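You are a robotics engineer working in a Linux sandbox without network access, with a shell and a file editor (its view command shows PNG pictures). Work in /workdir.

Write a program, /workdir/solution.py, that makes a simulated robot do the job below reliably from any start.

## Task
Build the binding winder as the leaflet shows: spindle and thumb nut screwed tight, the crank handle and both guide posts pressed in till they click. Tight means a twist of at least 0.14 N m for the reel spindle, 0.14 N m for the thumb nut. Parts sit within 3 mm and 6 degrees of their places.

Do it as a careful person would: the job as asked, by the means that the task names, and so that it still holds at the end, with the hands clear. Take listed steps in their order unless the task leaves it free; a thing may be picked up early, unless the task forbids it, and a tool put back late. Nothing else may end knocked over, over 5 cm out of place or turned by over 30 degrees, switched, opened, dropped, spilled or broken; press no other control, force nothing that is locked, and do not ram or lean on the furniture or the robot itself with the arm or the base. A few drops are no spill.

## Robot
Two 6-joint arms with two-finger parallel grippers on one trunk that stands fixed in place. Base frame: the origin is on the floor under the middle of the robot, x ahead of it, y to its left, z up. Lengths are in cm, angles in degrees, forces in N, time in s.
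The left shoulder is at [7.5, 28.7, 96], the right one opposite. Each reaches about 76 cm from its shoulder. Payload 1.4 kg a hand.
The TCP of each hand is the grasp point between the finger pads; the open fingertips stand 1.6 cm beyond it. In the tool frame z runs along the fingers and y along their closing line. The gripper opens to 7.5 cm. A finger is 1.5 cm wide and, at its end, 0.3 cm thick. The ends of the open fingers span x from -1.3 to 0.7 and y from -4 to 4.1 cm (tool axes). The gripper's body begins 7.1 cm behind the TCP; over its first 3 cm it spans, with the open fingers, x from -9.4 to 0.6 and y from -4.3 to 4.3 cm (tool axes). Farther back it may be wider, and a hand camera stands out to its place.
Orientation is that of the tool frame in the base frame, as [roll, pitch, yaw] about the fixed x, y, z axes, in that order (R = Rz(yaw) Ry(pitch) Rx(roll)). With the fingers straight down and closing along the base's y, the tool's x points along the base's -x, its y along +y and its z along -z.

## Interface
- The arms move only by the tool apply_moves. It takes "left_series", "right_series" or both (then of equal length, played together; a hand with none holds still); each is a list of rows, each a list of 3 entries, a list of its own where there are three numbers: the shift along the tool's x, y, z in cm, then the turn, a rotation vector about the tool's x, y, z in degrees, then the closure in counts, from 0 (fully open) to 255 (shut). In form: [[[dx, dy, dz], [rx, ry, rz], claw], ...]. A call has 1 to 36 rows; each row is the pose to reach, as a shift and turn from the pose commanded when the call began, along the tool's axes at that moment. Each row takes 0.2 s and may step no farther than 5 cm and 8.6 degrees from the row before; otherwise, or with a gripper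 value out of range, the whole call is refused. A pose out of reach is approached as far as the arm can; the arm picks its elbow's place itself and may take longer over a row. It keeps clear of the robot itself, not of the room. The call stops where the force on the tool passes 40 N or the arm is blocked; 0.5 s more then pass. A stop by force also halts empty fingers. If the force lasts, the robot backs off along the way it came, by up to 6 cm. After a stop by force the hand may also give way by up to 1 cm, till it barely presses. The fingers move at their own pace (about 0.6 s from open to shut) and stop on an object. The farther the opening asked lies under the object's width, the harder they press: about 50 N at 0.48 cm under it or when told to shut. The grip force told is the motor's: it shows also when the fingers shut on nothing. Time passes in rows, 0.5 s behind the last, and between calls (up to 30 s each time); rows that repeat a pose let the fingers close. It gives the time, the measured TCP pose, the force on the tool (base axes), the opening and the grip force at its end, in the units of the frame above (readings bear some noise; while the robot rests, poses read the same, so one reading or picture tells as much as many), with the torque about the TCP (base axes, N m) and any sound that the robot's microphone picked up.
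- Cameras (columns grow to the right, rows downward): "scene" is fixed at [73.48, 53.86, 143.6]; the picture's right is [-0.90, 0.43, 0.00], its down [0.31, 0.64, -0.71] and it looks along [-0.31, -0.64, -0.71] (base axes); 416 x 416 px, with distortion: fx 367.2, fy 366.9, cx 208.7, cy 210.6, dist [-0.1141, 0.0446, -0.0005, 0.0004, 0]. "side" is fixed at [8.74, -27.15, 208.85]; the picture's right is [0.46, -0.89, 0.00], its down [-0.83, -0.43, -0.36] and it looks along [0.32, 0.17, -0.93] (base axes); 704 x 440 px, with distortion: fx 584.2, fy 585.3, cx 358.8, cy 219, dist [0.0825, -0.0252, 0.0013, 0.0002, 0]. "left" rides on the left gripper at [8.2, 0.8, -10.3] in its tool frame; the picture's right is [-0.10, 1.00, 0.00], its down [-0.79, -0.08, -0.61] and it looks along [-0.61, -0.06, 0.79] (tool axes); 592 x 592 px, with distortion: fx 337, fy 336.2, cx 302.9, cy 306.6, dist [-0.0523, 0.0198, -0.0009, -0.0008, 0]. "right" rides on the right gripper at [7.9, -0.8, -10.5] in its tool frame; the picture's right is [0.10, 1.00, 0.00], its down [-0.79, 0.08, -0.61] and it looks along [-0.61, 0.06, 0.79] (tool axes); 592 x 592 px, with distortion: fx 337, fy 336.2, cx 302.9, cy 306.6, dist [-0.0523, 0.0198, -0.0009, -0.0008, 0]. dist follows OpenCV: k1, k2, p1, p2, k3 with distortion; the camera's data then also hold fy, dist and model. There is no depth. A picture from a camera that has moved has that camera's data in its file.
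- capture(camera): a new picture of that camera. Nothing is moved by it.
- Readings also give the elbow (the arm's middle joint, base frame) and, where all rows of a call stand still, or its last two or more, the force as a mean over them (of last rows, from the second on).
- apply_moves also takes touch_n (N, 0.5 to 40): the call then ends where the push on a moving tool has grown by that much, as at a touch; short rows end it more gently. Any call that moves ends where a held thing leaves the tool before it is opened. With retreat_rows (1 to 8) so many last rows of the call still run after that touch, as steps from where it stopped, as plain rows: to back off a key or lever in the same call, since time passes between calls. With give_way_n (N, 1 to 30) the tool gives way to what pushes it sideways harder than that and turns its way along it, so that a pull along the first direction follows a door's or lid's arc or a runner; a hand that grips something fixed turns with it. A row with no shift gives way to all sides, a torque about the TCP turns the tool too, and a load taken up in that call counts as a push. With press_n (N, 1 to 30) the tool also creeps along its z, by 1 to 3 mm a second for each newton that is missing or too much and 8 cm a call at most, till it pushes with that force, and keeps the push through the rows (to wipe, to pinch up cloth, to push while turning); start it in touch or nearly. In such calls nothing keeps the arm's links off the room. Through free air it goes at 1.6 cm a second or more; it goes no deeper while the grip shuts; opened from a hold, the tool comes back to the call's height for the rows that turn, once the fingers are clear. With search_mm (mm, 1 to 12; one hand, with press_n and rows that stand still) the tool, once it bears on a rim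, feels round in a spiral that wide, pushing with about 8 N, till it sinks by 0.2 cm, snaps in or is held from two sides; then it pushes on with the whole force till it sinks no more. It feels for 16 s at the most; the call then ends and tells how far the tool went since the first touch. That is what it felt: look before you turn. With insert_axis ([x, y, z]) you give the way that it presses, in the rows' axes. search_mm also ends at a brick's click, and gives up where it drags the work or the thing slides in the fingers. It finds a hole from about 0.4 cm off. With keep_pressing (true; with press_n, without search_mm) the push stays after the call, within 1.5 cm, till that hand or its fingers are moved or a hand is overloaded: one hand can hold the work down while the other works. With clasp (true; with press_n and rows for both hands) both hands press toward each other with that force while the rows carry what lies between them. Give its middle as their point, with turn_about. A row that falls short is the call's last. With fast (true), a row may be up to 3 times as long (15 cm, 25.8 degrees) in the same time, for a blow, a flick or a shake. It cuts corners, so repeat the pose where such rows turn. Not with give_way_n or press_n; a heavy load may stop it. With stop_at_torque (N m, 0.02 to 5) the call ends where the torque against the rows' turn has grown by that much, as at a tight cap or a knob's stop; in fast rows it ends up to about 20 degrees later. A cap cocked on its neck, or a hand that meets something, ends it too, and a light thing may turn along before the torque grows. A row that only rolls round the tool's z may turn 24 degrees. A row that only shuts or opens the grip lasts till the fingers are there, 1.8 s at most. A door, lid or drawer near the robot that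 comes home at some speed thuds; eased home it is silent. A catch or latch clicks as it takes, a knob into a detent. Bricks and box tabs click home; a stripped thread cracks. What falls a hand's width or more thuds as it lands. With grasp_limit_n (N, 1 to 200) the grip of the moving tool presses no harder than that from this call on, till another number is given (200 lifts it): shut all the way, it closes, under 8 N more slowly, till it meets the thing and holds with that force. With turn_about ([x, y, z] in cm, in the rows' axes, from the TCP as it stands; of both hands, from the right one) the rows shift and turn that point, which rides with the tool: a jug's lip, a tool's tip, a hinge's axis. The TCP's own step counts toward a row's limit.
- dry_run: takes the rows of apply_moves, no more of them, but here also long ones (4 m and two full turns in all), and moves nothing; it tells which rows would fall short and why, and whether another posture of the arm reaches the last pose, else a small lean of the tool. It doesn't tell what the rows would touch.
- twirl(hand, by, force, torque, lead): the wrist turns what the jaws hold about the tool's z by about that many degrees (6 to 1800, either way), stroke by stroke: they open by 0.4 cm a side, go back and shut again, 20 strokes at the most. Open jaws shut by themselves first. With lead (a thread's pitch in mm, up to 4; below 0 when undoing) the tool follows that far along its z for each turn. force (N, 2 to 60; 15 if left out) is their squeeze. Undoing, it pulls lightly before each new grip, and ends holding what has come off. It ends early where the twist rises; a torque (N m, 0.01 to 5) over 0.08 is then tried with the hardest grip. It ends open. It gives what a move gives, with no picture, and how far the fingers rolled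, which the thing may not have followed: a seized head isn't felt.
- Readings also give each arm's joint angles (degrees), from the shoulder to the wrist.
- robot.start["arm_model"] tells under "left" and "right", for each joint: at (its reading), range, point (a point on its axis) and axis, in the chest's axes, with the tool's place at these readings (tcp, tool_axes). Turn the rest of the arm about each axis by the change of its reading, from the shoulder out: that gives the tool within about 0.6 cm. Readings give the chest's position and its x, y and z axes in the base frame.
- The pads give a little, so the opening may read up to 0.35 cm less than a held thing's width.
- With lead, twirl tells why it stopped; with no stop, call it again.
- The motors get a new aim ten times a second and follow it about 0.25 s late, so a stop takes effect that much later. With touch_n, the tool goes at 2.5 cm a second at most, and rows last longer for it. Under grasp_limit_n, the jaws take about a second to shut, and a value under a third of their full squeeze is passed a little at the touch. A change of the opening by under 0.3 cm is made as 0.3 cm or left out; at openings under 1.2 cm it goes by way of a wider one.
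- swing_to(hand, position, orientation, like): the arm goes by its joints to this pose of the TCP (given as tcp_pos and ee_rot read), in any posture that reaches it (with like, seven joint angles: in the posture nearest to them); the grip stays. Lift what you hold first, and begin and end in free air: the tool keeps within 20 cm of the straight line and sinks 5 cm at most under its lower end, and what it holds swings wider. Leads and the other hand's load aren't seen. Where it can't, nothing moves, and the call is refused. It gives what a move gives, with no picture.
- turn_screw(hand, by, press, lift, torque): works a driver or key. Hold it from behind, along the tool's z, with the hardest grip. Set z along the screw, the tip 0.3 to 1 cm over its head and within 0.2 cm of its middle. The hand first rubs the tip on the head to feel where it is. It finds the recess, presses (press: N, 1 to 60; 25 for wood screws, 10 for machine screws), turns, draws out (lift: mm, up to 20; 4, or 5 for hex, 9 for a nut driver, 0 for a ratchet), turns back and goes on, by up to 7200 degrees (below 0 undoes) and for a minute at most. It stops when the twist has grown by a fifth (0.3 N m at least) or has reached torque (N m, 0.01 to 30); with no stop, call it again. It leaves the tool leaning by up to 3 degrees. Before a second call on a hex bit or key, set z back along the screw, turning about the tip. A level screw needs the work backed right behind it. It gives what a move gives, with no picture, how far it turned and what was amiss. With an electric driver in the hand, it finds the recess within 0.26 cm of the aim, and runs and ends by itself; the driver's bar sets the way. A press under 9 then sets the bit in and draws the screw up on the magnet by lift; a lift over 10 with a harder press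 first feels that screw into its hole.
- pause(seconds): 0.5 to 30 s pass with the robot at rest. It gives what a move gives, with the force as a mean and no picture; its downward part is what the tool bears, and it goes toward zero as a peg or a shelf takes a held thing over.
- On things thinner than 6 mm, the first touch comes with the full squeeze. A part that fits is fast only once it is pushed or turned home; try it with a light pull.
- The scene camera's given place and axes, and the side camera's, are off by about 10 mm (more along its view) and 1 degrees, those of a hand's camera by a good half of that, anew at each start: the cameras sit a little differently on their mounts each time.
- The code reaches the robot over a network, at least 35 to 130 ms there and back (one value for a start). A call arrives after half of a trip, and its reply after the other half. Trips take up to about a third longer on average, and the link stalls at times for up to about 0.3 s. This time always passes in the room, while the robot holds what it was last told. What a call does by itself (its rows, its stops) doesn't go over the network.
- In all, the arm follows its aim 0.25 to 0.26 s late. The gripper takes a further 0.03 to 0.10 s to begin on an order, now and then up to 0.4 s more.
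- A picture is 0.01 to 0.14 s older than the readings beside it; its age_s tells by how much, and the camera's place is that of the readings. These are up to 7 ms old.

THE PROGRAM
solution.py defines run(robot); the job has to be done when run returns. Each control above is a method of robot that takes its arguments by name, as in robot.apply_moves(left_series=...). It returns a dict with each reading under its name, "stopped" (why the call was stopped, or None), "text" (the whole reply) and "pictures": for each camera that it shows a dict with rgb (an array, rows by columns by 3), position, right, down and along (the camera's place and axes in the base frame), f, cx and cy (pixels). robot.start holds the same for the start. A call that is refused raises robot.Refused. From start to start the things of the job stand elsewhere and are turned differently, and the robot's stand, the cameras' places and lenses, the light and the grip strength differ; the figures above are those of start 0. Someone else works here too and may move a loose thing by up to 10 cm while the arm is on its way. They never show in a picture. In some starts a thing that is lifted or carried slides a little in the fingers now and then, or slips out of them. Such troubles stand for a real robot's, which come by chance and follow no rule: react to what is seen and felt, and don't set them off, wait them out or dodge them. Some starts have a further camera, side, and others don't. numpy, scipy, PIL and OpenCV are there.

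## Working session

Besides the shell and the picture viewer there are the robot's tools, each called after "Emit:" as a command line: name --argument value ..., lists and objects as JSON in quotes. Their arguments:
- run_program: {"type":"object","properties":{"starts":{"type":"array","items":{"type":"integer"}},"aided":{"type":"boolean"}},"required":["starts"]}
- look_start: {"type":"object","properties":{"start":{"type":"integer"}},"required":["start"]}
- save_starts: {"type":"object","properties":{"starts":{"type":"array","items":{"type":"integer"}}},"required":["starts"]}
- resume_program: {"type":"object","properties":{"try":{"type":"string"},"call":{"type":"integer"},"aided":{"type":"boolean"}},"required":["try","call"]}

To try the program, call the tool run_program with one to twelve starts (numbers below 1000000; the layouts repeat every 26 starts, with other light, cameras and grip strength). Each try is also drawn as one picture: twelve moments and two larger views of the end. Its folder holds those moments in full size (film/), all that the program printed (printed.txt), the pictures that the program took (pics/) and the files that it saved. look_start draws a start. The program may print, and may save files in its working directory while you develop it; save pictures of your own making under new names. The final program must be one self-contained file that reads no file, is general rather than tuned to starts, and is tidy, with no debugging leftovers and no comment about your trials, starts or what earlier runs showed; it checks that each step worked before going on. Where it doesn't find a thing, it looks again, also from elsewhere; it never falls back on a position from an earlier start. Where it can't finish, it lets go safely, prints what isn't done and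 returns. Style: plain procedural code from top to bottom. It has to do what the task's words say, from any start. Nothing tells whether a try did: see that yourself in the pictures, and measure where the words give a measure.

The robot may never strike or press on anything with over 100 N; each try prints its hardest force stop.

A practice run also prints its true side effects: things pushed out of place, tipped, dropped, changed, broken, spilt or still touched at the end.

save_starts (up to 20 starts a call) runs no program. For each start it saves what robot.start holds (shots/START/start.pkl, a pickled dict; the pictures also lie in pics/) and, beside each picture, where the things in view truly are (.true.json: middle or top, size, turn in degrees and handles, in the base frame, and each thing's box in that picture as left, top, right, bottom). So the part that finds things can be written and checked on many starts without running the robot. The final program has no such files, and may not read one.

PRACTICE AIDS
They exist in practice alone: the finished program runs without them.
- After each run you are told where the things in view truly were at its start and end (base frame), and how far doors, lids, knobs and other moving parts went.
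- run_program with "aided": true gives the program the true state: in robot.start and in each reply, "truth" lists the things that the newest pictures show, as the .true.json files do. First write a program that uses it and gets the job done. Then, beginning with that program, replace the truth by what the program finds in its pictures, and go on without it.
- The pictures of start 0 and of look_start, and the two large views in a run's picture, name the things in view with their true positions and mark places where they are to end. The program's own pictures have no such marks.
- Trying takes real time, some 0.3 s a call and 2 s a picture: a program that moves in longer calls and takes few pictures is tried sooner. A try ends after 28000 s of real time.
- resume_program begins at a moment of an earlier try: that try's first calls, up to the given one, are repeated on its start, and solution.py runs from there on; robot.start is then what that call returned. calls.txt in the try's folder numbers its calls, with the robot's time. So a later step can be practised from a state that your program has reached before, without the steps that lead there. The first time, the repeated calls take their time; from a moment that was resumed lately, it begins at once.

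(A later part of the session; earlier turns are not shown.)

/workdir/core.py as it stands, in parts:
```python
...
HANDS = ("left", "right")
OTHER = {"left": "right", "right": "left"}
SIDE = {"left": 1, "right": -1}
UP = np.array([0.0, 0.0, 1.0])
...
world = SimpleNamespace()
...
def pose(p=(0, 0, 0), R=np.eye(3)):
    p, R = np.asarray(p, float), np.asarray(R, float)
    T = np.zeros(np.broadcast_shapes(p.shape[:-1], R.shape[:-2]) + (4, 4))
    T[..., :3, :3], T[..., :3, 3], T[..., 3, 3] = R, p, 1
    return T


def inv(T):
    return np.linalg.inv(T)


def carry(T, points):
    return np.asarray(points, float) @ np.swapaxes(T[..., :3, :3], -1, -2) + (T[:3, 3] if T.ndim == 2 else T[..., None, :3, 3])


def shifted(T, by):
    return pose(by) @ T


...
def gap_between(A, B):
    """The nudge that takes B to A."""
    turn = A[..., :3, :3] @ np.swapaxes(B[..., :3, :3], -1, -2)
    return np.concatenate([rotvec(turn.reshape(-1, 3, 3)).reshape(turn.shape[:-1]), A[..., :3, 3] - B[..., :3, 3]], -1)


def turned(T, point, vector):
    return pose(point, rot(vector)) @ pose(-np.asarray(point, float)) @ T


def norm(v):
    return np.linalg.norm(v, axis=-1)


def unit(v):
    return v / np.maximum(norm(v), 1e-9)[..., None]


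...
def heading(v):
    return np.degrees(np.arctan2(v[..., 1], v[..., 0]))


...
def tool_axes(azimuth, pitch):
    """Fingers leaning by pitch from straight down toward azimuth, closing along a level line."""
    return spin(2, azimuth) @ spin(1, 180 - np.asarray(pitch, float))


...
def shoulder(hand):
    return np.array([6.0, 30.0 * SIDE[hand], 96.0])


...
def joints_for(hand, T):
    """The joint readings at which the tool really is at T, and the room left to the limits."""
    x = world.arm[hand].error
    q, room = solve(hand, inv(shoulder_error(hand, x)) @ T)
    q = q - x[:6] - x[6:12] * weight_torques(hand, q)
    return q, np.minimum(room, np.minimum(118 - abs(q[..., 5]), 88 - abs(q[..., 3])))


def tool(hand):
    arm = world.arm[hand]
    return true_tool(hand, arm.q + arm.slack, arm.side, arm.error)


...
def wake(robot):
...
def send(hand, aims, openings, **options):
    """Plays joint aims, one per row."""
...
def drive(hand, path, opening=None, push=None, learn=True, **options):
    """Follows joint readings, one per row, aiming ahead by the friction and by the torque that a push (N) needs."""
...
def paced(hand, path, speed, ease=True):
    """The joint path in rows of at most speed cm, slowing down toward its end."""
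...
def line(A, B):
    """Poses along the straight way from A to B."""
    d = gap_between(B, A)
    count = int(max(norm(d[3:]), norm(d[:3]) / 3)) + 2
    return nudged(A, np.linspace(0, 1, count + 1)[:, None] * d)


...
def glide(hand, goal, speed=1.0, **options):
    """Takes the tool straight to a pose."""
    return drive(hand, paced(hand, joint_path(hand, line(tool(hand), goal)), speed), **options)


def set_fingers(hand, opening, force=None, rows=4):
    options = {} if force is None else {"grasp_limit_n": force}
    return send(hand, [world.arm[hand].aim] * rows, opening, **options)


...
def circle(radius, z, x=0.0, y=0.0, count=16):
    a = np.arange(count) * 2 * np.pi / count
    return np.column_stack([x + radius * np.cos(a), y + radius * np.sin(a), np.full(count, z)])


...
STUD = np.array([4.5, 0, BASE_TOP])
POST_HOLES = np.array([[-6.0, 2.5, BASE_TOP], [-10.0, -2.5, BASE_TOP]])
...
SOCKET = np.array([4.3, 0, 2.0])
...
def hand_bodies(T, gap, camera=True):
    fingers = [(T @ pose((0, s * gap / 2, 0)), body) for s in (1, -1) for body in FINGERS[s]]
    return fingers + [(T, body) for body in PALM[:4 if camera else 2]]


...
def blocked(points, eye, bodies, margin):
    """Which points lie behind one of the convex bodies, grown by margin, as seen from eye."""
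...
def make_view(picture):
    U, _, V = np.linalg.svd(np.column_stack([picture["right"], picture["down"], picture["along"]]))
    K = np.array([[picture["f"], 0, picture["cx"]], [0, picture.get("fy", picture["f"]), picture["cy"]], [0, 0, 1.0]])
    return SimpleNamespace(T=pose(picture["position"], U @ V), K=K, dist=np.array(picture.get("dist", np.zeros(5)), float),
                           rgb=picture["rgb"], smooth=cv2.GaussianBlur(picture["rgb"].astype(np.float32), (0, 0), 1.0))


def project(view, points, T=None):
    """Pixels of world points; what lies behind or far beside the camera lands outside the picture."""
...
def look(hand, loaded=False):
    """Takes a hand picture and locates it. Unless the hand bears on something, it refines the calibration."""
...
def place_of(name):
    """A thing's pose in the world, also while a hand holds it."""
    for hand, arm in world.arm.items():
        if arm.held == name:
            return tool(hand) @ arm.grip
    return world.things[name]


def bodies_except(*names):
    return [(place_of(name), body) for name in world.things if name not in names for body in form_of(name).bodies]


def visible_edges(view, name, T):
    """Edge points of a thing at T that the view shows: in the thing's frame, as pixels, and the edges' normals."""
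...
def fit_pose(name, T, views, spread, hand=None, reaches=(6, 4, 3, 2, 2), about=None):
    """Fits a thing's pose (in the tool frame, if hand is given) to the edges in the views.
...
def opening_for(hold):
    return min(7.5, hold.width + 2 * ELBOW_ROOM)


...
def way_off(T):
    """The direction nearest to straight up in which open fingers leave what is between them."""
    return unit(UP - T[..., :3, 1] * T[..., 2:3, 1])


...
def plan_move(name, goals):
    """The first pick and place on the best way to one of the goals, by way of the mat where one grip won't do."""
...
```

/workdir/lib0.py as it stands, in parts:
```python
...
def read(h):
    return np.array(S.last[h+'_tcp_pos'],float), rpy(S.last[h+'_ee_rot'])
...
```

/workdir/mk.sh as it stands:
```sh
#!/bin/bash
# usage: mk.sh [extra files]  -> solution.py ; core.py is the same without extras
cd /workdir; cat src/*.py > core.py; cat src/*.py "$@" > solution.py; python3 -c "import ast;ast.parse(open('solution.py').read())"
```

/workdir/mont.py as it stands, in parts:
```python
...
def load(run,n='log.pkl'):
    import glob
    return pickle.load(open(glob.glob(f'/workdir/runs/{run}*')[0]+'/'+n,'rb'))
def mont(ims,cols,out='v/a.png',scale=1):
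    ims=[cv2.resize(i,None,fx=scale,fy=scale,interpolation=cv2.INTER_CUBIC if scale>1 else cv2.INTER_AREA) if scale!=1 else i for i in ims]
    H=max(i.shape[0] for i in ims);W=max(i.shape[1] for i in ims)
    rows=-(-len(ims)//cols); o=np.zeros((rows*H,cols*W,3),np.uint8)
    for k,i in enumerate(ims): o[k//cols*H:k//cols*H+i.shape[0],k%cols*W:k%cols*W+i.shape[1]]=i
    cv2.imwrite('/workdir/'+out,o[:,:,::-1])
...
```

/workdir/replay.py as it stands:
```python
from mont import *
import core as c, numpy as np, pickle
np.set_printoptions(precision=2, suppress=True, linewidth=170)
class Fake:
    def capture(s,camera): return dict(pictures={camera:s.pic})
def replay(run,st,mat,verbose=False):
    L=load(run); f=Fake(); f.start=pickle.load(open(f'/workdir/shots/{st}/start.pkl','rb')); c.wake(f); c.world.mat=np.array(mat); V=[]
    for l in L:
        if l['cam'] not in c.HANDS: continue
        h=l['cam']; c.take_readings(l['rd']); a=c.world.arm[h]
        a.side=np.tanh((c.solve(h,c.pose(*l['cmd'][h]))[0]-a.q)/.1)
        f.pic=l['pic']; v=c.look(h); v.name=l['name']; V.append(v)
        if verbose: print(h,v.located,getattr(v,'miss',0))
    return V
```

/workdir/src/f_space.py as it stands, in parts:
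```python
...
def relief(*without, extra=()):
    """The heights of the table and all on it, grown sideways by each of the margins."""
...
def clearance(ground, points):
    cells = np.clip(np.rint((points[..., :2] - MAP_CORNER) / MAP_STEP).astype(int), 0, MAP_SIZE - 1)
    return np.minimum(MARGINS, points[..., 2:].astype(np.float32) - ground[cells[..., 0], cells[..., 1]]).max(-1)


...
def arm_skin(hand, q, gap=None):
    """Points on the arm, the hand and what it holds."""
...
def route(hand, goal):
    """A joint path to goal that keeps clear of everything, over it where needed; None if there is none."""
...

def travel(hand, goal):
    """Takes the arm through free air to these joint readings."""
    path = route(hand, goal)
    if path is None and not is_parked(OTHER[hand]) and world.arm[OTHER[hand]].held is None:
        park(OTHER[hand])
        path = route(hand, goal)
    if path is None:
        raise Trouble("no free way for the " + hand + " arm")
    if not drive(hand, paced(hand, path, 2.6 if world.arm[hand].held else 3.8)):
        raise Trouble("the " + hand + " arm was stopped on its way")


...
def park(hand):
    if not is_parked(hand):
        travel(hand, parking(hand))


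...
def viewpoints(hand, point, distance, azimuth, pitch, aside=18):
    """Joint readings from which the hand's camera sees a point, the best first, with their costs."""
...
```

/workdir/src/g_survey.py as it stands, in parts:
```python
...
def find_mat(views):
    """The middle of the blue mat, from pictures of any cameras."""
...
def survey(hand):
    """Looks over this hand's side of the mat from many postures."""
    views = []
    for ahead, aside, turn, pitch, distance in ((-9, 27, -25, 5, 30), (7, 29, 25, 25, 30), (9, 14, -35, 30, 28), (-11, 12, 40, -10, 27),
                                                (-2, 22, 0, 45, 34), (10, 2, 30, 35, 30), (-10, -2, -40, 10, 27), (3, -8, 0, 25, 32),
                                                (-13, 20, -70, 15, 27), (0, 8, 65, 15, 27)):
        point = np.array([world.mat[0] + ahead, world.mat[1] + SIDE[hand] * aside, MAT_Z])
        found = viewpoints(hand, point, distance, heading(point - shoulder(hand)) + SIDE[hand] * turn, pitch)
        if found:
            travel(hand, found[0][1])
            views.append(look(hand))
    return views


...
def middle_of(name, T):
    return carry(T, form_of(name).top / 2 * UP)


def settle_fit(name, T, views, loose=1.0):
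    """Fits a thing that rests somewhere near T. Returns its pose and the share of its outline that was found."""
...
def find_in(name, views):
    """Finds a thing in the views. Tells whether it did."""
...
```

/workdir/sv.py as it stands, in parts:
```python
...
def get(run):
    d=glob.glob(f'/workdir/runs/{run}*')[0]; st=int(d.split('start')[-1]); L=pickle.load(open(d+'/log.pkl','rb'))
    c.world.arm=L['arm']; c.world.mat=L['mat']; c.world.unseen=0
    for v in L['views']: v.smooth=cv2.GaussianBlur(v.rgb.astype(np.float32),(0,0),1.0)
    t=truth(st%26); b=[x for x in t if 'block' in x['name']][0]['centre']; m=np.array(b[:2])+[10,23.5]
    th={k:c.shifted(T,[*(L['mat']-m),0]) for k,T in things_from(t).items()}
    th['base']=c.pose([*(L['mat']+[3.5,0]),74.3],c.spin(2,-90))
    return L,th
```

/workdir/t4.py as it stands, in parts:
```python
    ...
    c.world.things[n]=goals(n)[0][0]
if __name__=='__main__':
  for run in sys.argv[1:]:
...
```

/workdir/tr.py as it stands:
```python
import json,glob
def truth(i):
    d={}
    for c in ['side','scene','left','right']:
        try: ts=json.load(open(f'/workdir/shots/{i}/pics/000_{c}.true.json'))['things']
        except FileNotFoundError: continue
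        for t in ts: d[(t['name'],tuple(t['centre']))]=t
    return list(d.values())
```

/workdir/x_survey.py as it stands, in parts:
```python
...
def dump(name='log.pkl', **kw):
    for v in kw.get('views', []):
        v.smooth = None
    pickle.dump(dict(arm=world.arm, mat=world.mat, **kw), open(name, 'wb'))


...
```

View /workdir/v/a.png

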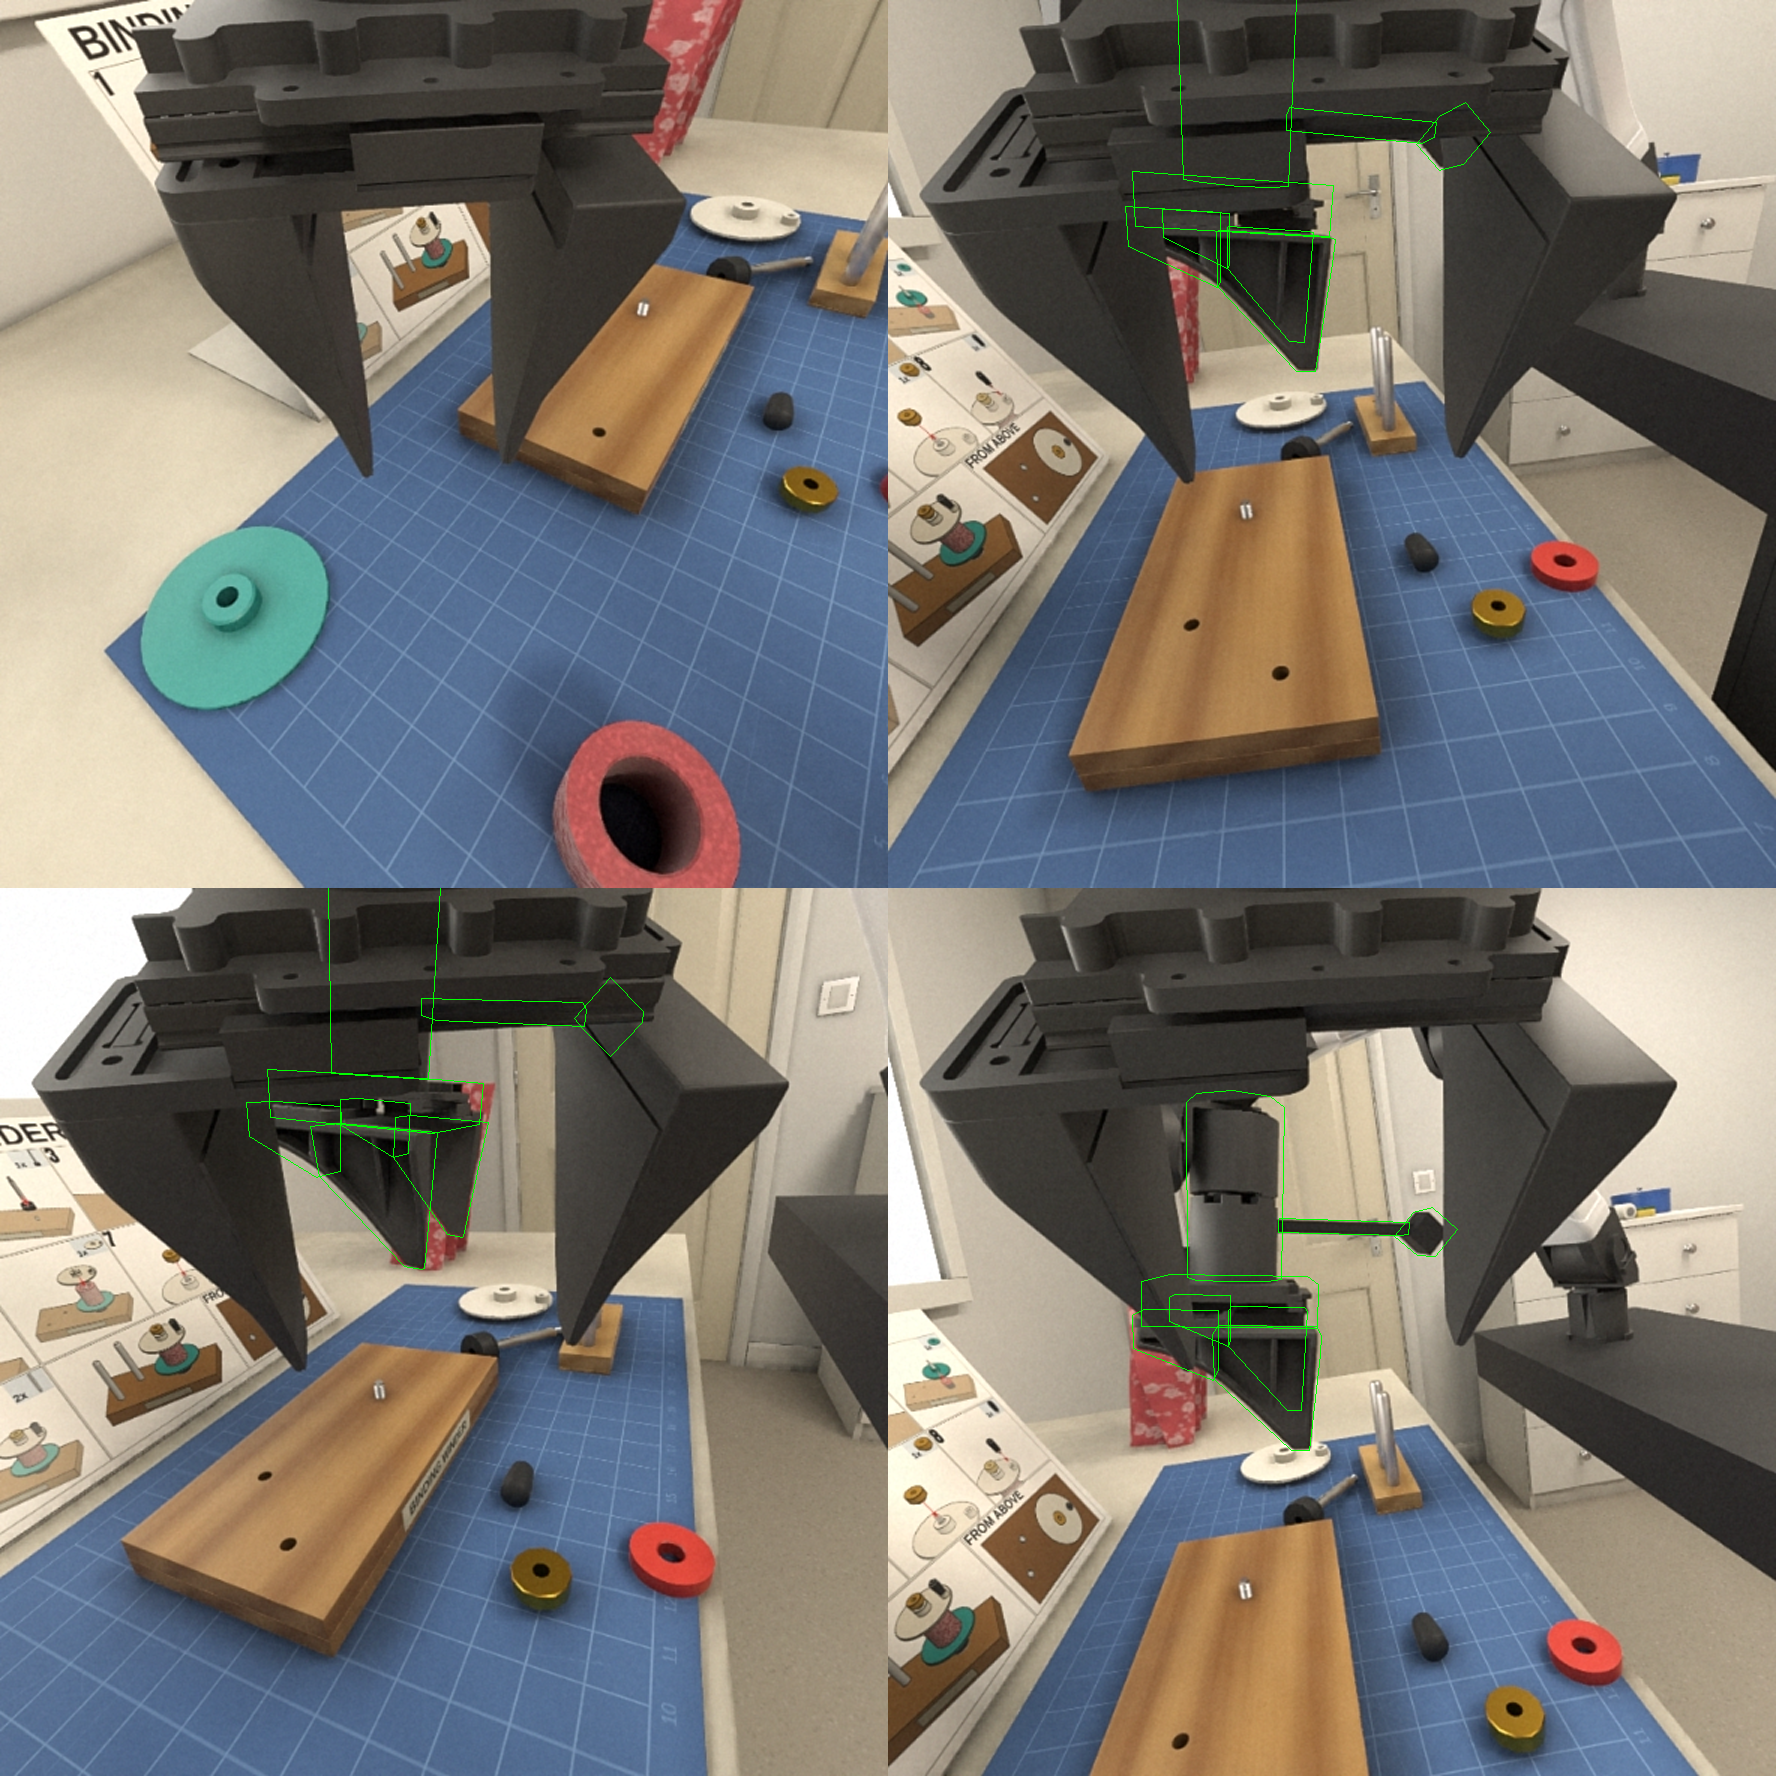

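```bash
cd /workdir && python3 - <<'E'
s=open('src/f_space.py').read()
s=s.replace('''def travel(hand, goal):
    """Takes the arm through free air to these joint readings."""
''','''def travel(hand, goal, opening=None):
    """Takes the arm through free air to these joint readings."""
''')
s=s.replace('''    if not drive(hand, paced(hand, path, 2.6 if world.arm[hand].held else 3.8)):
''','''    rows = paced(hand, path, 2.6 if world.arm[hand].held else 3.8)
    if opening is not None:
        opening = np.where(np.arange(len(rows)) < len(rows) // 2, world.arm[hand].opening, opening)
    if not drive(hand, rows, opening):
''')
open('src/f_space.py','w').write(s)
s=open('src/g_survey.py').read()
s=s.replace("            travel(hand, found[0][1])\n","            travel(hand, found[0][1], 7.5)\n")
open('src/g_survey.py','w').write(s)
E
cat > src/i_act.py <<'E'


# ---------------------------------------------------------------- looking, picking and placing

def sight_is_free(hand, eye, points, *names):
    other = world.arm[OTHER[hand]]
    return ~blocked(points, eye, hand_bodies(tool(OTHER[hand]), other.gap) + bodies_except(*names), .1)


def look_at(hand, points, names, azimuth, pitch=20, distance=17):
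    """Takes the hand's camera to where it sees these points well, and looks."""
    points = np.reshape(points, (-1, 3))
    found = viewpoints(hand, points.mean(0), distance, azimuth, pitch)
    found = sorted(found, key=lambda f: f[0] + 25 * (1 - sight_is_free(hand, f[2], points, *names).mean()))
    for _, q, _ in found[:8]:
        if route(hand, q) is not None:
            travel(hand, q, 7.5)
            return [look(hand)]
    return []


def above(hand, T, gap, least=2.5):
    """The pose over T from which the hand can travel, as far as the arm reaches."""
    arm, ground = world.arm[hand], relief()
    poses = pose(np.arange(0, 16, .5)[:, None] * way_off(T)) @ T
    q, room = joints_for(hand, poses)
    free = clearance(ground, arm_skin(hand, q, gap)).min(-1) > 1.45
    k = np.nonzero(np.r_[room[1:] < .2, True] | (free & (np.arange(len(q)) * .5 >= least)))[0][0]
    return poses[k]


def rise(hand, least=2.5):
    glide(hand, above(hand, tool(hand), world.arm[hand].gap, least), 1.0)


def seated_grip(name, grip, hold):
    """A part's pose in the tool frame, once the closing fingers have centred it."""
    point, axis = carry(grip, hold.height * UP), grip[:3, 2]
    level = unit(axis * [1, 0, 1])
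    return shifted(turned(grip, point, np.degrees(np.cross(axis, level))), (0, -point[1], 0))


def pick(name, plan, force):
    hand, arm, opening = plan.hand, world.arm[plan.hand], opening_for(plan.hold)
    travel(hand, joints_for(hand, above(hand, world.things[name] @ plan.pick, opening))[0], opening)
    view = look(hand)
    T, share, _ = fit_pose(name, world.things[name], [view], [.3, .3, .5, .08, .08, .03])
    note("pick", name, share, gap_between(T, world.things[name]), view=view)
    grasp = T @ plan.pick
    glide(hand, shifted(grasp, .7 * way_off(grasp)), .5)
    note("over", gap_between(tool(hand), shifted(grasp, .7 * way_off(grasp))))
    glide(hand, grasp, .3)
    note("at", gap_between(tool(hand), grasp))
    set_fingers(hand, 0, force, 7)
    note("shut", arm.gap, world.reply[hand + "_grasp_force"], gap_between(tool(hand), grasp))
    arm.held, arm.hold, arm.grip = name, plan.hold, seated_grip(name, inv(tool(hand)) @ T, plan.hold)
    rise(hand)
    view = look(hand)
    G, share, _ = fit_pose(name, arm.grip, [view], [.5, 2, .5, .15, .1, .15], hand, about=plan.hold.height)
    note("held", share, gap_between(G, arm.grip), arm.gap, view=view)
    arm.grip = G


def release(hand):
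    arm = world.arm[hand]
    world.things[arm.held] = place_of(arm.held)
    arm.held = None
    set_fingers(hand, opening_for(arm.hold), 200)


def sight_held(hand, views):
    arm = world.arm[hand]
    G, share, cov = fit_pose(arm.held, arm.grip, views, [1, 3, 1, .3, .15, .3], hand, about=arm.hold.height)
    note("sight", share, gap_between(G, arm.grip), np.sqrt(np.diag(cov)), view=views)
    arm.grip = G


def tool_for(hand, goal, near):
    """The tool pose that has the held part at goal, turned about the part's axis to be like the pose near."""
    T = goal @ inv(world.arm[hand].grip)
    M = goal[:3, :3].T @ near[:3, :3] @ T[:3, :3].T @ goal[:3, :3]
    return turned(T, goal[:3, 3], goal[:3, 2] * np.degrees(np.arctan2(M[1, 0] - M[0, 1], M[0, 0] + M[1, 1])))
E
cat > x_dbg.py <<'E'


import pickle, time, copy
np.set_printoptions(precision=2, suppress=True, linewidth=170)
LOG, CALLS = [], []
QUIET = False


def strip(v):
    v = copy.copy(v)
    v.smooth = None
    return v


def note(*a, view=None):
    text = ' '.join(('%.2f' % x if isinstance(x, float) else str(x)) for x in a)
    if not QUIET:
        print(len(CALLS) + world.call0, text)
    views = [] if view is None else view if isinstance(view, list) else [view]
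    LOG.append(dict(text=text, call=len(CALLS) + world.call0, views=[strip(v) for v in views], things={n: place_of(n) for n in world.things},
                    arm={h: copy.copy(a) for h, a in world.arm.items()}, truth=getattr(world, 'truth', None)))


class Logged:
    def __init__(s, robot):
        s.robot, s.start, s.Refused = robot, robot.start, robot.Refused

    def __getattr__(s, name):
        def call(**kw):
            r = getattr(s.robot, name)(**kw)
            if 'truth' in r:
                world.truth = r['truth']
            CALLS.append(dict(name=name, kw=kw, reply={k: v for k, v in r.items() if k != 'pictures'}, aim={h: a.aim for h, a in world.arm.items()}))
            return r
        return call


def checkpoint(name):
    d = {k: v for k, v in vars(world).items() if k not in ('robot', 'views')}
    d['call0'] = len(CALLS) + world.call0
    pickle.dump(d, open('cp_%s.pkl' % name, 'wb'))
    print('checkpoint', name, d['call0'])


def restore(robot, path):
    vars(world).update(pickle.load(open('/workdir/runs/' + path + '.pkl', 'rb')))
    world.robot = Logged(robot)
    world.views = []


def finish():
    pickle.dump(dict(log=LOG, calls=CALLS, arm=world.arm, mat=world.mat, things=world.things, views=[strip(v) for v in getattr(world, 'views', [])]), open('log.pkl', 'wb'))


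def true_of(part):
    return [(t['centre'], t['yaw'], t['tilt']) for t in world.truth if part in t['name']]


def begin(robot):
    world.call0 = 0
    wake(Logged(robot))
    world.things, world.unseen = {}, 12.2
    world.mat = find_mat([make_view(p) for p in robot.start["pictures"].values()])
    world.views = []
    for hand in HANDS:
        park(hand)
    for hand in HANDS:
        world.views += survey(hand)
        park(hand)
    for n in ('base', 'block', 'post1', 'post2', 'teal', 'cream', 'roll', 'spacer', 'nut', 'spindle', 'crank'):
        if not find_in(n, world.views):
            print(n, 'NOT FOUND')
    world.unseen = 0


def goals(n):
    B = world.things['base']; S = B @ pose(STUD)
    seat = {'spindle': 0, 'spacer': 1.8, 'teal': 2.7, 'roll': 3.03, 'cream': 7.95, 'nut': 10.7}
    if n == 'crank': return [(world.things['cream'] @ pose(SOCKET - [0, 0, .75]), 3, 0)]
    if n.startswith('post'): return [(B @ pose(POST_HOLES[int(n[-1]) - 1] - [0, 0, 1.2]), 3, 0)]
    if n in ('spindle', 'nut'): return [(S @ pose((0, 0, seat[n])), 3, 0)]
    return [(S @ pose((0, 0, seat[n] + d)), 12.8 - seat[n] - d, .6 * d) for d in (0, 1, 2, 3, 4.5)]


def fetch(n, force=40):
    for k in range(4):
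        p = plan_move(n, goals(n))
        note('plan', n, p.hand, p.hold.pitch, p.hold.height, p.final, p.cost)
        pick(n, p, force)
        if p.final:
            return p
        T = tool_for(p.hand, p.goal, p.tool)
        travel(p.hand, joints_for(p.hand, above(p.hand, T, world.arm[p.hand].gap))[0])
        glide(p.hand, shifted(T, .05 * UP), .4)
        release(p.hand)
        rise(p.hand)
        vs = look_at(p.hand, middle_of(n, world.things[n]), [n], heading(T[:3, 3] - shoulder(p.hand)))
        T, share = settle_fit(n, world.things[n], vs)
        note('relay', share, gap_between(T, world.things[n]), view=vs)
        world.things[n] = T


def hover(p, n, high):
    hand = p.hand
    seat = goals(n)[0][0]
    T = tool_for(hand, shifted(seat, high * UP), p.tool)
    travel(hand, joints_for(hand, shifted(T, 1.5 * UP))[0])
    glide(hand, T, .4)
    P = place_of(n)
    points = carry(P, [(0, 0, 0), (0, 0, -1), (0, 0, p.hold.height)])
    az = heading(-T[:3, 0] * np.cos(np.radians(p.hold.pitch)) + T[:3, 2] * np.sin(np.radians(p.hold.pitch)))
    vs = look_at(OTHER[hand], points, [n, 'spindle', 'base'], az + 85 * SIDE[hand], 35)
    vs.append(look(hand))
    sight_held(hand, vs)
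    B, share, _ = fit_pose('base', world.things['base'], vs, [.05, .05, .3, .1, .1, .03])
    note('base', share, gap_between(B, world.things['base']), [v.located for v in vs], view=vs)
    return vs


def off(hand, seat):
    P = place_of(world.arm[hand].held)
    return np.r_[np.degrees(P[:2, 2]), P[:3, 3] - seat[:3, 3]]


def run(robot):
    try:
        main(robot)
    finally:
        finish()
E
cat > x_e.py <<'E'


def main(robot):
    begin(robot)
    checkpoint('survey')
    p = fetch('spindle')
    world.plan = p
    hover(p, 'spindle', 2.4)
    seat = goals('spindle')[0][0]
    note('off', off(p.hand, seat), true_of('spindle'))
    checkpoint('hover')
E
./mk.sh x_dbg.py x_e.py
```

```text
(no output)
```

Emit:
run_program --starts '[4]' --aided true

```text
start 4: the program ran to its end; ended at 168 s after 58 calls; force stops 0; side effects: winder axle is still touched; picture: runs/010_start4/film.png
truly, at the start (base frame, cm): spacer ring middle [26.0, -0.4, 74.7], turned -116.0 degrees; teal reel flange middle [56.9, 28.6, 75.1], turned 18.0 degrees; pink binding roll middle [34.6, 25.5, 77.2], turned 101.0 degrees; cream reel flange middle [44.5, -34.2, 75.5], turned 178.0 degrees; reel spindle middle [39.8, -22.8, 75.5], turned -42.0 degrees; thumb nut middle [31.9, 3.3, 75.0], turned -172.0 degrees; crank handle middle [34.8, -3.6, 75.1], turned -147.0 degrees; guide post middle [33.2, -22.3, 80.3], turned -90.0 degrees; guide post middle [33.2, -26.5, 80.3], turned -90.0 degrees; post block middle [33.2, -26.5, 75.2], turned -90.0 degrees; blue class mat middle [43.2, -3.0, 74.1], turned -90.0 degrees; winder base middle [46.7, -3.0, 76.3], turned -90.0 degrees
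truly, at the end (base frame, cm): spacer ring middle [26.0, -0.4, 74.7], turned -116.0 degrees; teal reel flange middle [56.9, 28.6, 75.1], turned 18.0 degrees; pink binding roll middle [34.6, 25.5, 77.2], turned 101.0 degrees; cream reel flange middle [44.5, -34.2, 75.5], turned 178.0 degrees; reel spindle middle [46.6, -7.6, 84.8], turned -106.0 degrees; thumb nut middle [31.9, 3.3, 75.0], turned -172.0 degrees; crank handle middle [34.8, -3.6, 75.1], turned -147.0 degrees; guide post middle [33.2, -22.3, 80.3], turned -90.0 degrees; guide post middle [33.2, -26.5, 80.3], turned -90.0 degrees; winder base middle [46.7, -3.0, 76.3], turned -90.0 degrees; blue class mat middle [43.2, -3.0, 74.1], turned -90.0 degrees; post block middle [33.2, -26.5, 75.2], turned -90.0 degrees; leaflet middle [73.7, -6.5, 87.3], turned -90.0 degrees
checkpoint survey 44
44 plan spindle right -50.00 4.00 True 5.81
46 pick spindle 0.65 [-0.01 -0.    0.2   0.01  0.   -0.  ]
47 over [-0.07  0.19 -0.22 -0.03  0.08  0.1 ]
48 at [-0.08  0.47  0.03 -0.03 -0.02 -0.06]
49 shut 1.09 37.10 [ 0.24  0.2   0.08 -0.07  0.06 -0.06]
51 held 0.69 [0.1  0.09 0.12 0.03 0.01 0.08] 1.09
58 sight 0.62 [ 0.21 -0.13  0.25  0.03 -0.07 -0.01] [0.77 0.23 0.65 0.02 0.01 0.02]
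58 base 0.99 [ 0.    0.02 -0.02 -0.01 -0.02  0.03] [np.True_, np.True_]
58 off [ 0.89  1.34 -0.26 -0.27  1.85] [([46.6, -7.6, 84.8], -106.0, 2)]
checkpoint hover 58
```

```bash
cd /workdir && cat > lg.py <<'E'
from dbg import *
import glob,sys
def rd(run):
    d=sorted(glob.glob(f'/workdir/runs/{run}*'))[-1]; L=pickle.load(open(d+'/log.pkl','rb')); c.world.mat=L['mat']; c.world.unseen=0; c.world.arm=L['arm']; c.world.things=L['things']
    for e in L['log']:
        for v in e['views']: v.smooth=cv2.GaussianBlur(v.rgb.astype(np.float32),(0,0),1.0)
    for v in L['views']: v.smooth=cv2.GaussianBlur(v.rgb.astype(np.float32),(0,0),1.0)
    return L
def at(e):
    c.world.arm=e['arm']; c.world.things=e['things']
def drawn(v,names,scale=1.5,centre=None,half=None,size=600):
    if centre is None: m=np.array([296,296.]); r=296; size=int(592*scale)
    else: m=c.project(v,centre); r=half*v.K[0,0]/c.norm(centre-v.T[:3,3])
    s=size/2/r; M=np.array([[-s,0,size/2+s*m[0]],[0,-s,size/2+s*m[1]]]); o=cv2.warpAffine(v.rgb,M,(size,size),flags=cv2.INTER_CUBIC)
    for n in names:
        T=c.world.things[n]
        for h,a in c.world.arm.items():
            if a.held==n: T=v.hands[h][0]@a.grip
        for p in c.visible_edges(v,n,T)[1]: cv2.circle(o,tuple(np.rint((M@[*p,1])*16).astype(int).tolist()),14,(0,255,0),-1,cv2.LINE_AA,4)
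    return o
def sheet(run,keys,cols=4,half=None,size=440,draw=True,out='v/a.png'):
    L=rd(run); ims=[]
    for e in L['log']:
        if any(k in e['text'] for k in keys):
            at(e)
            for v in e['views']:
                held=[a.held for a in c.world.arm.values() if a.held]; w=e['text'].split()
                n=held[0] if held else next((x for x in w if x in c.world.things),None)
                ctr=None if half is None else (c.world.things[n][:3,3]+[0,0,.5] if n else v.T[:3,3]+13*v.T[:3,2])
                o=drawn(v,list(c.world.things) if draw else [],size/592,ctr,half,size); cv2.putText(o,f"{e['call']} {e['text'][:24]}",(4,14),0,.5,(255,255,0),1); ims.append(o)
    mont(ims,cols,out)
if __name__=='__main__':
    sheet(sys.argv[1],sys.argv[2].split(','),int(sys.argv[3]),float(sys.argv[4]) or None,int(sys.argv[5]),len(sys.argv)<7)
E
python3 lg.py 010 pick,held,sight 2 0 800
```

```text
(no output)
```

View /workdir/v/a.png

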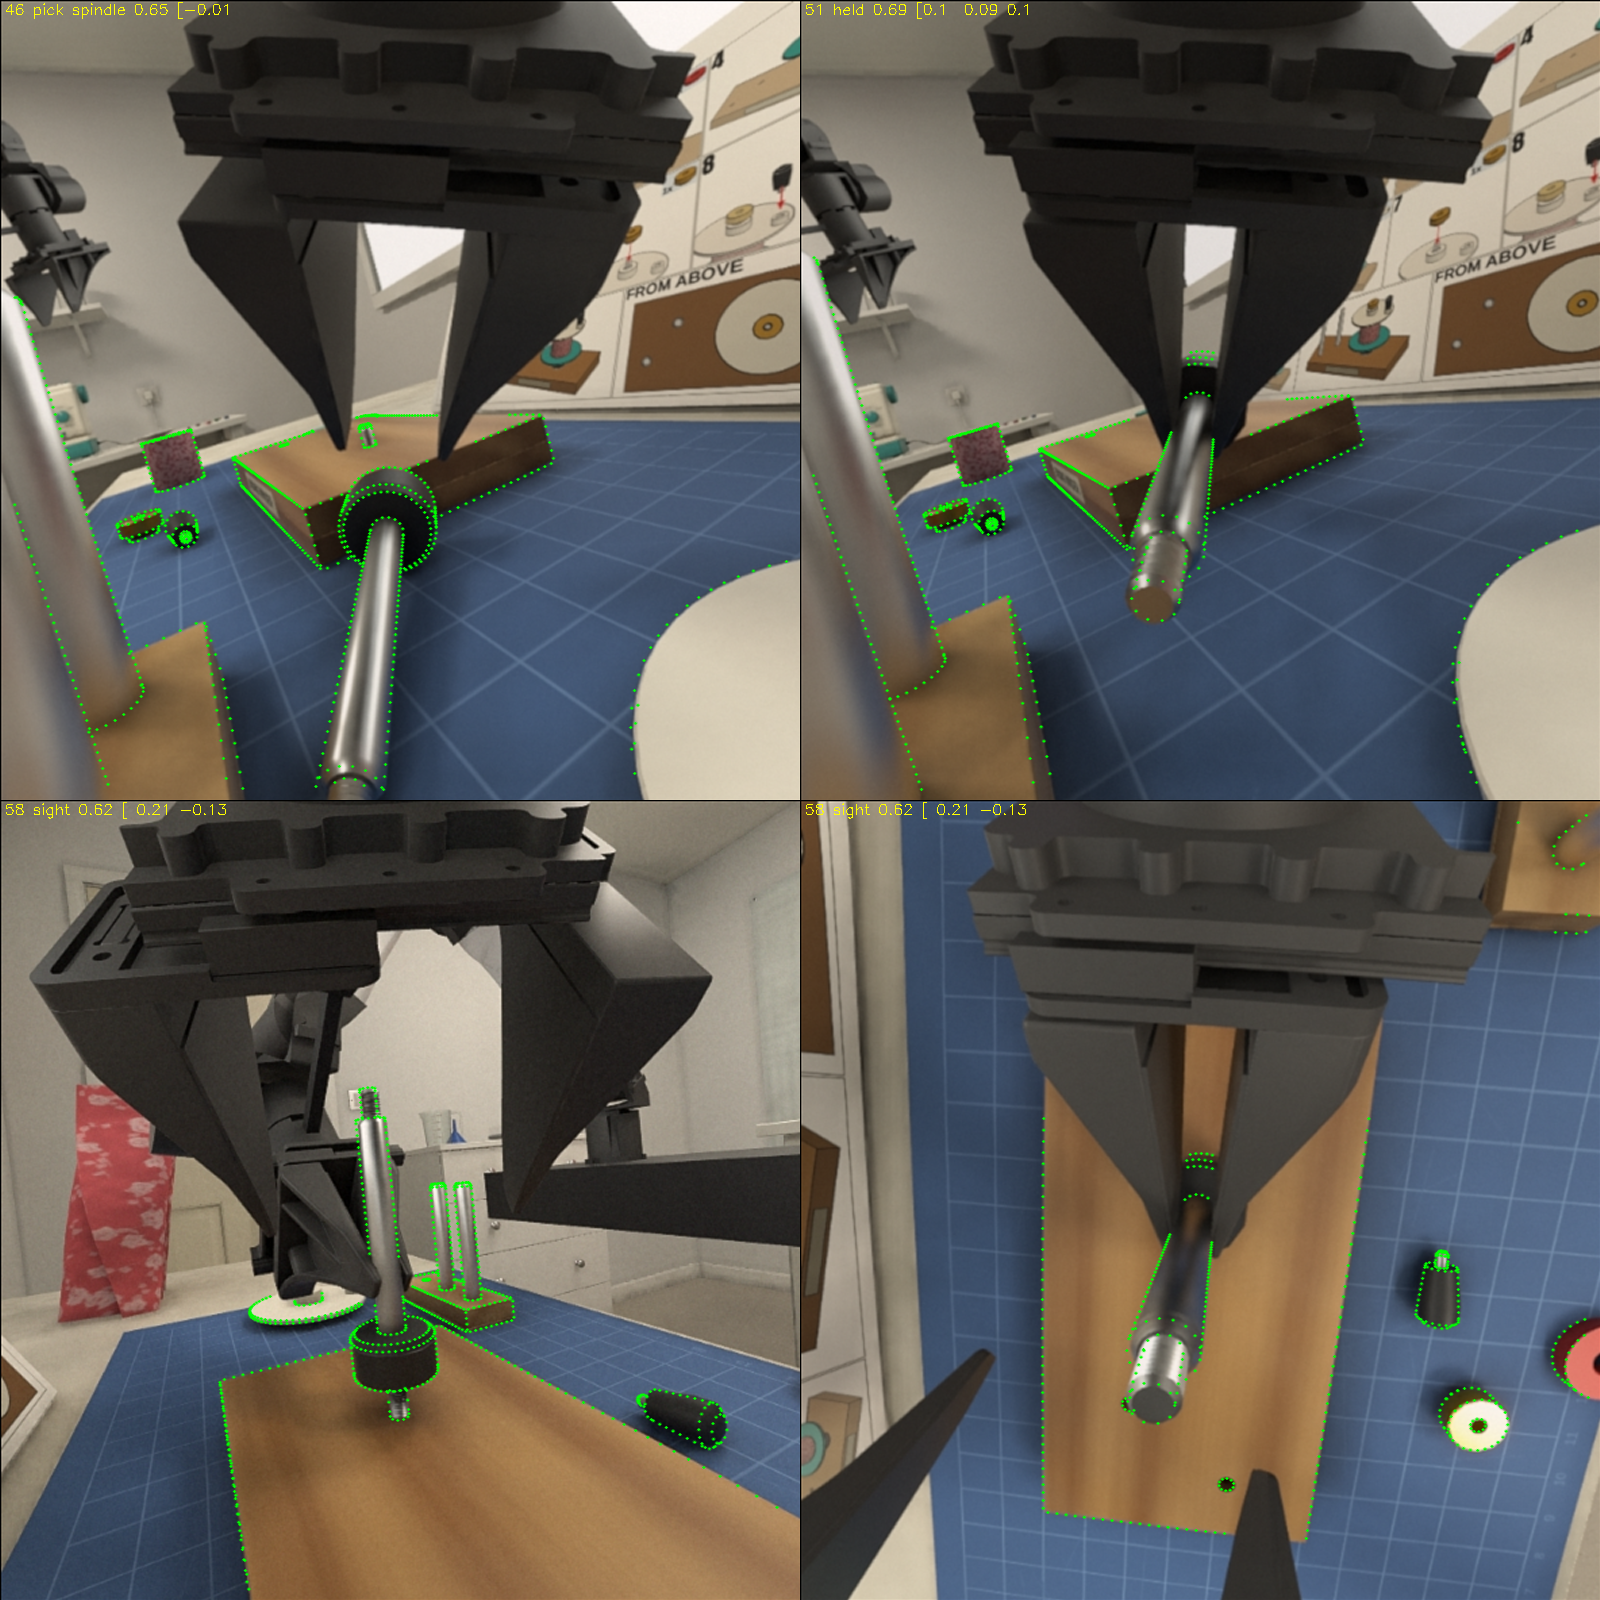

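```bash
cd /workdir && cat > x_e.py <<'E'


def main(robot):
    restore(robot, '010_start4/cp_hover')
    h = 'right'; arm = world.arm[h]
    park('left')
    glide(h, shifted(tool(h), 7 * UP), .8)
    R = []
    for T in (tool(h), pose((55, -10, 92), tool_axes(20, 50))):
        travel(h, joints_for(h, T)[0])
        a0 = arm.aim.copy(); q0 = arm.q.copy(); rec = []
        w = np.array([1, 1, -1, 1, 1, 1])
        for d in np.r_[np.arange(1, 23), np.arange(21, -16, -1), np.arange(-14, 8)] * .15:
            send(h, [a0 + d * w], 0)
            rec.append(np.r_[d, (arm.q - a0) * w])
        R.append(np.array(rec))
    pickle.dump(R, open('ramp.pkl', 'wb'))
E
./mk.sh x_dbg.py x_e.py
```

```text
(no output)
```

Emit:
resume_program --try "010_start4" --call 58 --aided true

```text
start 4: the program ran to its end; ended at 319 s after 167 calls; force stops 0; side effects: winder axle is still touched; picture: runs/011_start4/film.png
truly, at the start (base frame, cm): spacer ring middle [26.0, -0.4, 74.7], turned -116.0 degrees; teal reel flange middle [56.9, 28.6, 75.1], turned 18.0 degrees; pink binding roll middle [34.6, 25.5, 77.2], turned 101.0 degrees; cream reel flange middle [44.5, -34.2, 75.5], turned 178.0 degrees; reel spindle middle [39.8, -22.8, 75.5], turned -42.0 degrees; thumb nut middle [31.9, 3.3, 75.0], turned -172.0 degrees; crank handle middle [34.8, -3.6, 75.1], turned -147.0 degrees; guide post middle [33.2, -22.3, 80.3], turned -90.0 degrees; guide post middle [33.2, -26.5, 80.3], turned -90.0 degrees; post block middle [33.2, -26.5, 75.2], turned -90.0 degrees; blue class mat middle [43.2, -3.0, 74.1], turned -90.0 degrees; winder base middle [46.7, -3.0, 76.3], turned -90.0 degrees
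truly, at the end (base frame, cm): spacer ring middle [26.0, -0.4, 74.7], turned -116.0 degrees; teal reel flange middle [56.9, 28.6, 75.1], turned 18.0 degrees; pink binding roll middle [34.6, 25.5, 77.2], turned 101.0 degrees; cream reel flange middle [44.5, -34.2, 75.5], turned 178.0 degrees; reel spindle middle [54.0, -9.5, 91.8], turned -105.0 degrees; thumb nut middle [31.9, 3.3, 75.0], turned -172.0 degrees; crank handle middle [34.8, -3.6, 75.1], turned -147.0 degrees; guide post middle [33.2, -22.3, 80.3], turned -90.0 degrees; guide post middle [33.2, -26.5, 80.3], turned -90.0 degrees; winder base middle [46.7, -3.0, 76.3], turned -90.0 degrees; leaflet middle [73.7, -6.5, 87.3], turned -90.0 degrees; blue class mat middle [43.2, -3.0, 74.1], turned -90.0 degrees; post block middle [33.2, -26.5, 75.2], turned -90.0 degrees
```

```bash
cd /workdir && cat > plot.py <<'E'
import cv2,numpy as np
COL=[(255,0,0),(0,160,0),(0,0,255),(200,0,200),(0,160,160),(200,130,0),(0,0,0)]
def plot(series,title='',W=440,H=330,dots=True):
    o=np.full((H,W,3),255,np.uint8); X=np.concatenate([np.asarray(s[0],float) for s in series]); Y=np.concatenate([np.asarray(s[1],float) for s in series])
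    x0,x1,y0,y1=X.min(),X.max()+1e-6,Y.min(),Y.max()+1e-6
    f=lambda x,y:(int(45+(x-x0)/(x1-x0)*(W-55)),int(H-25-(y-y0)/(y1-y0)*(H-45)))
    def ticks(a,b):
        s=10**np.floor(np.log10((b-a)/3)); s*=1 if (b-a)/s<8 else 2 if (b-a)/s<16 else 5
        return np.arange(np.ceil(a/s),b/s+1e-9)*s
    for t in ticks(x0,x1): cv2.line(o,f(t,y0),f(t,y1),(220,)*3); cv2.putText(o,'%g'%round(t,4),(f(t,y0)[0]-10,H-8),0,.4,(0,0,0))
    for t in ticks(y0,y1): cv2.line(o,f(x0,t),f(x1,t),(220,)*3); cv2.putText(o,'%g'%round(t,4),(2,f(x0,t)[1]+4),0,.4,(0,0,0))
    for k,(x,y) in enumerate(series):
        P=[f(a,b) for a,b in zip(x,y)]
        for a,b in zip(P,P[1:]): cv2.line(o,a,b,COL[k%7],1,cv2.LINE_AA)
        if dots:
            for a in P: cv2.circle(o,a,2,COL[k%7],-1)
    cv2.putText(o,title,(50,14),0,.5,(0,0,0)); return o
E
python3 - <<'E'
from plot import *; from mont import *
R=load('011','ramp.pkl')
mont([plot([(r[:,0],r[:,1+j]) for r in R],'J%d q vs aim'%(j+1),560,420) for j in range(6)],3)
E
```

```text
(no output)
```

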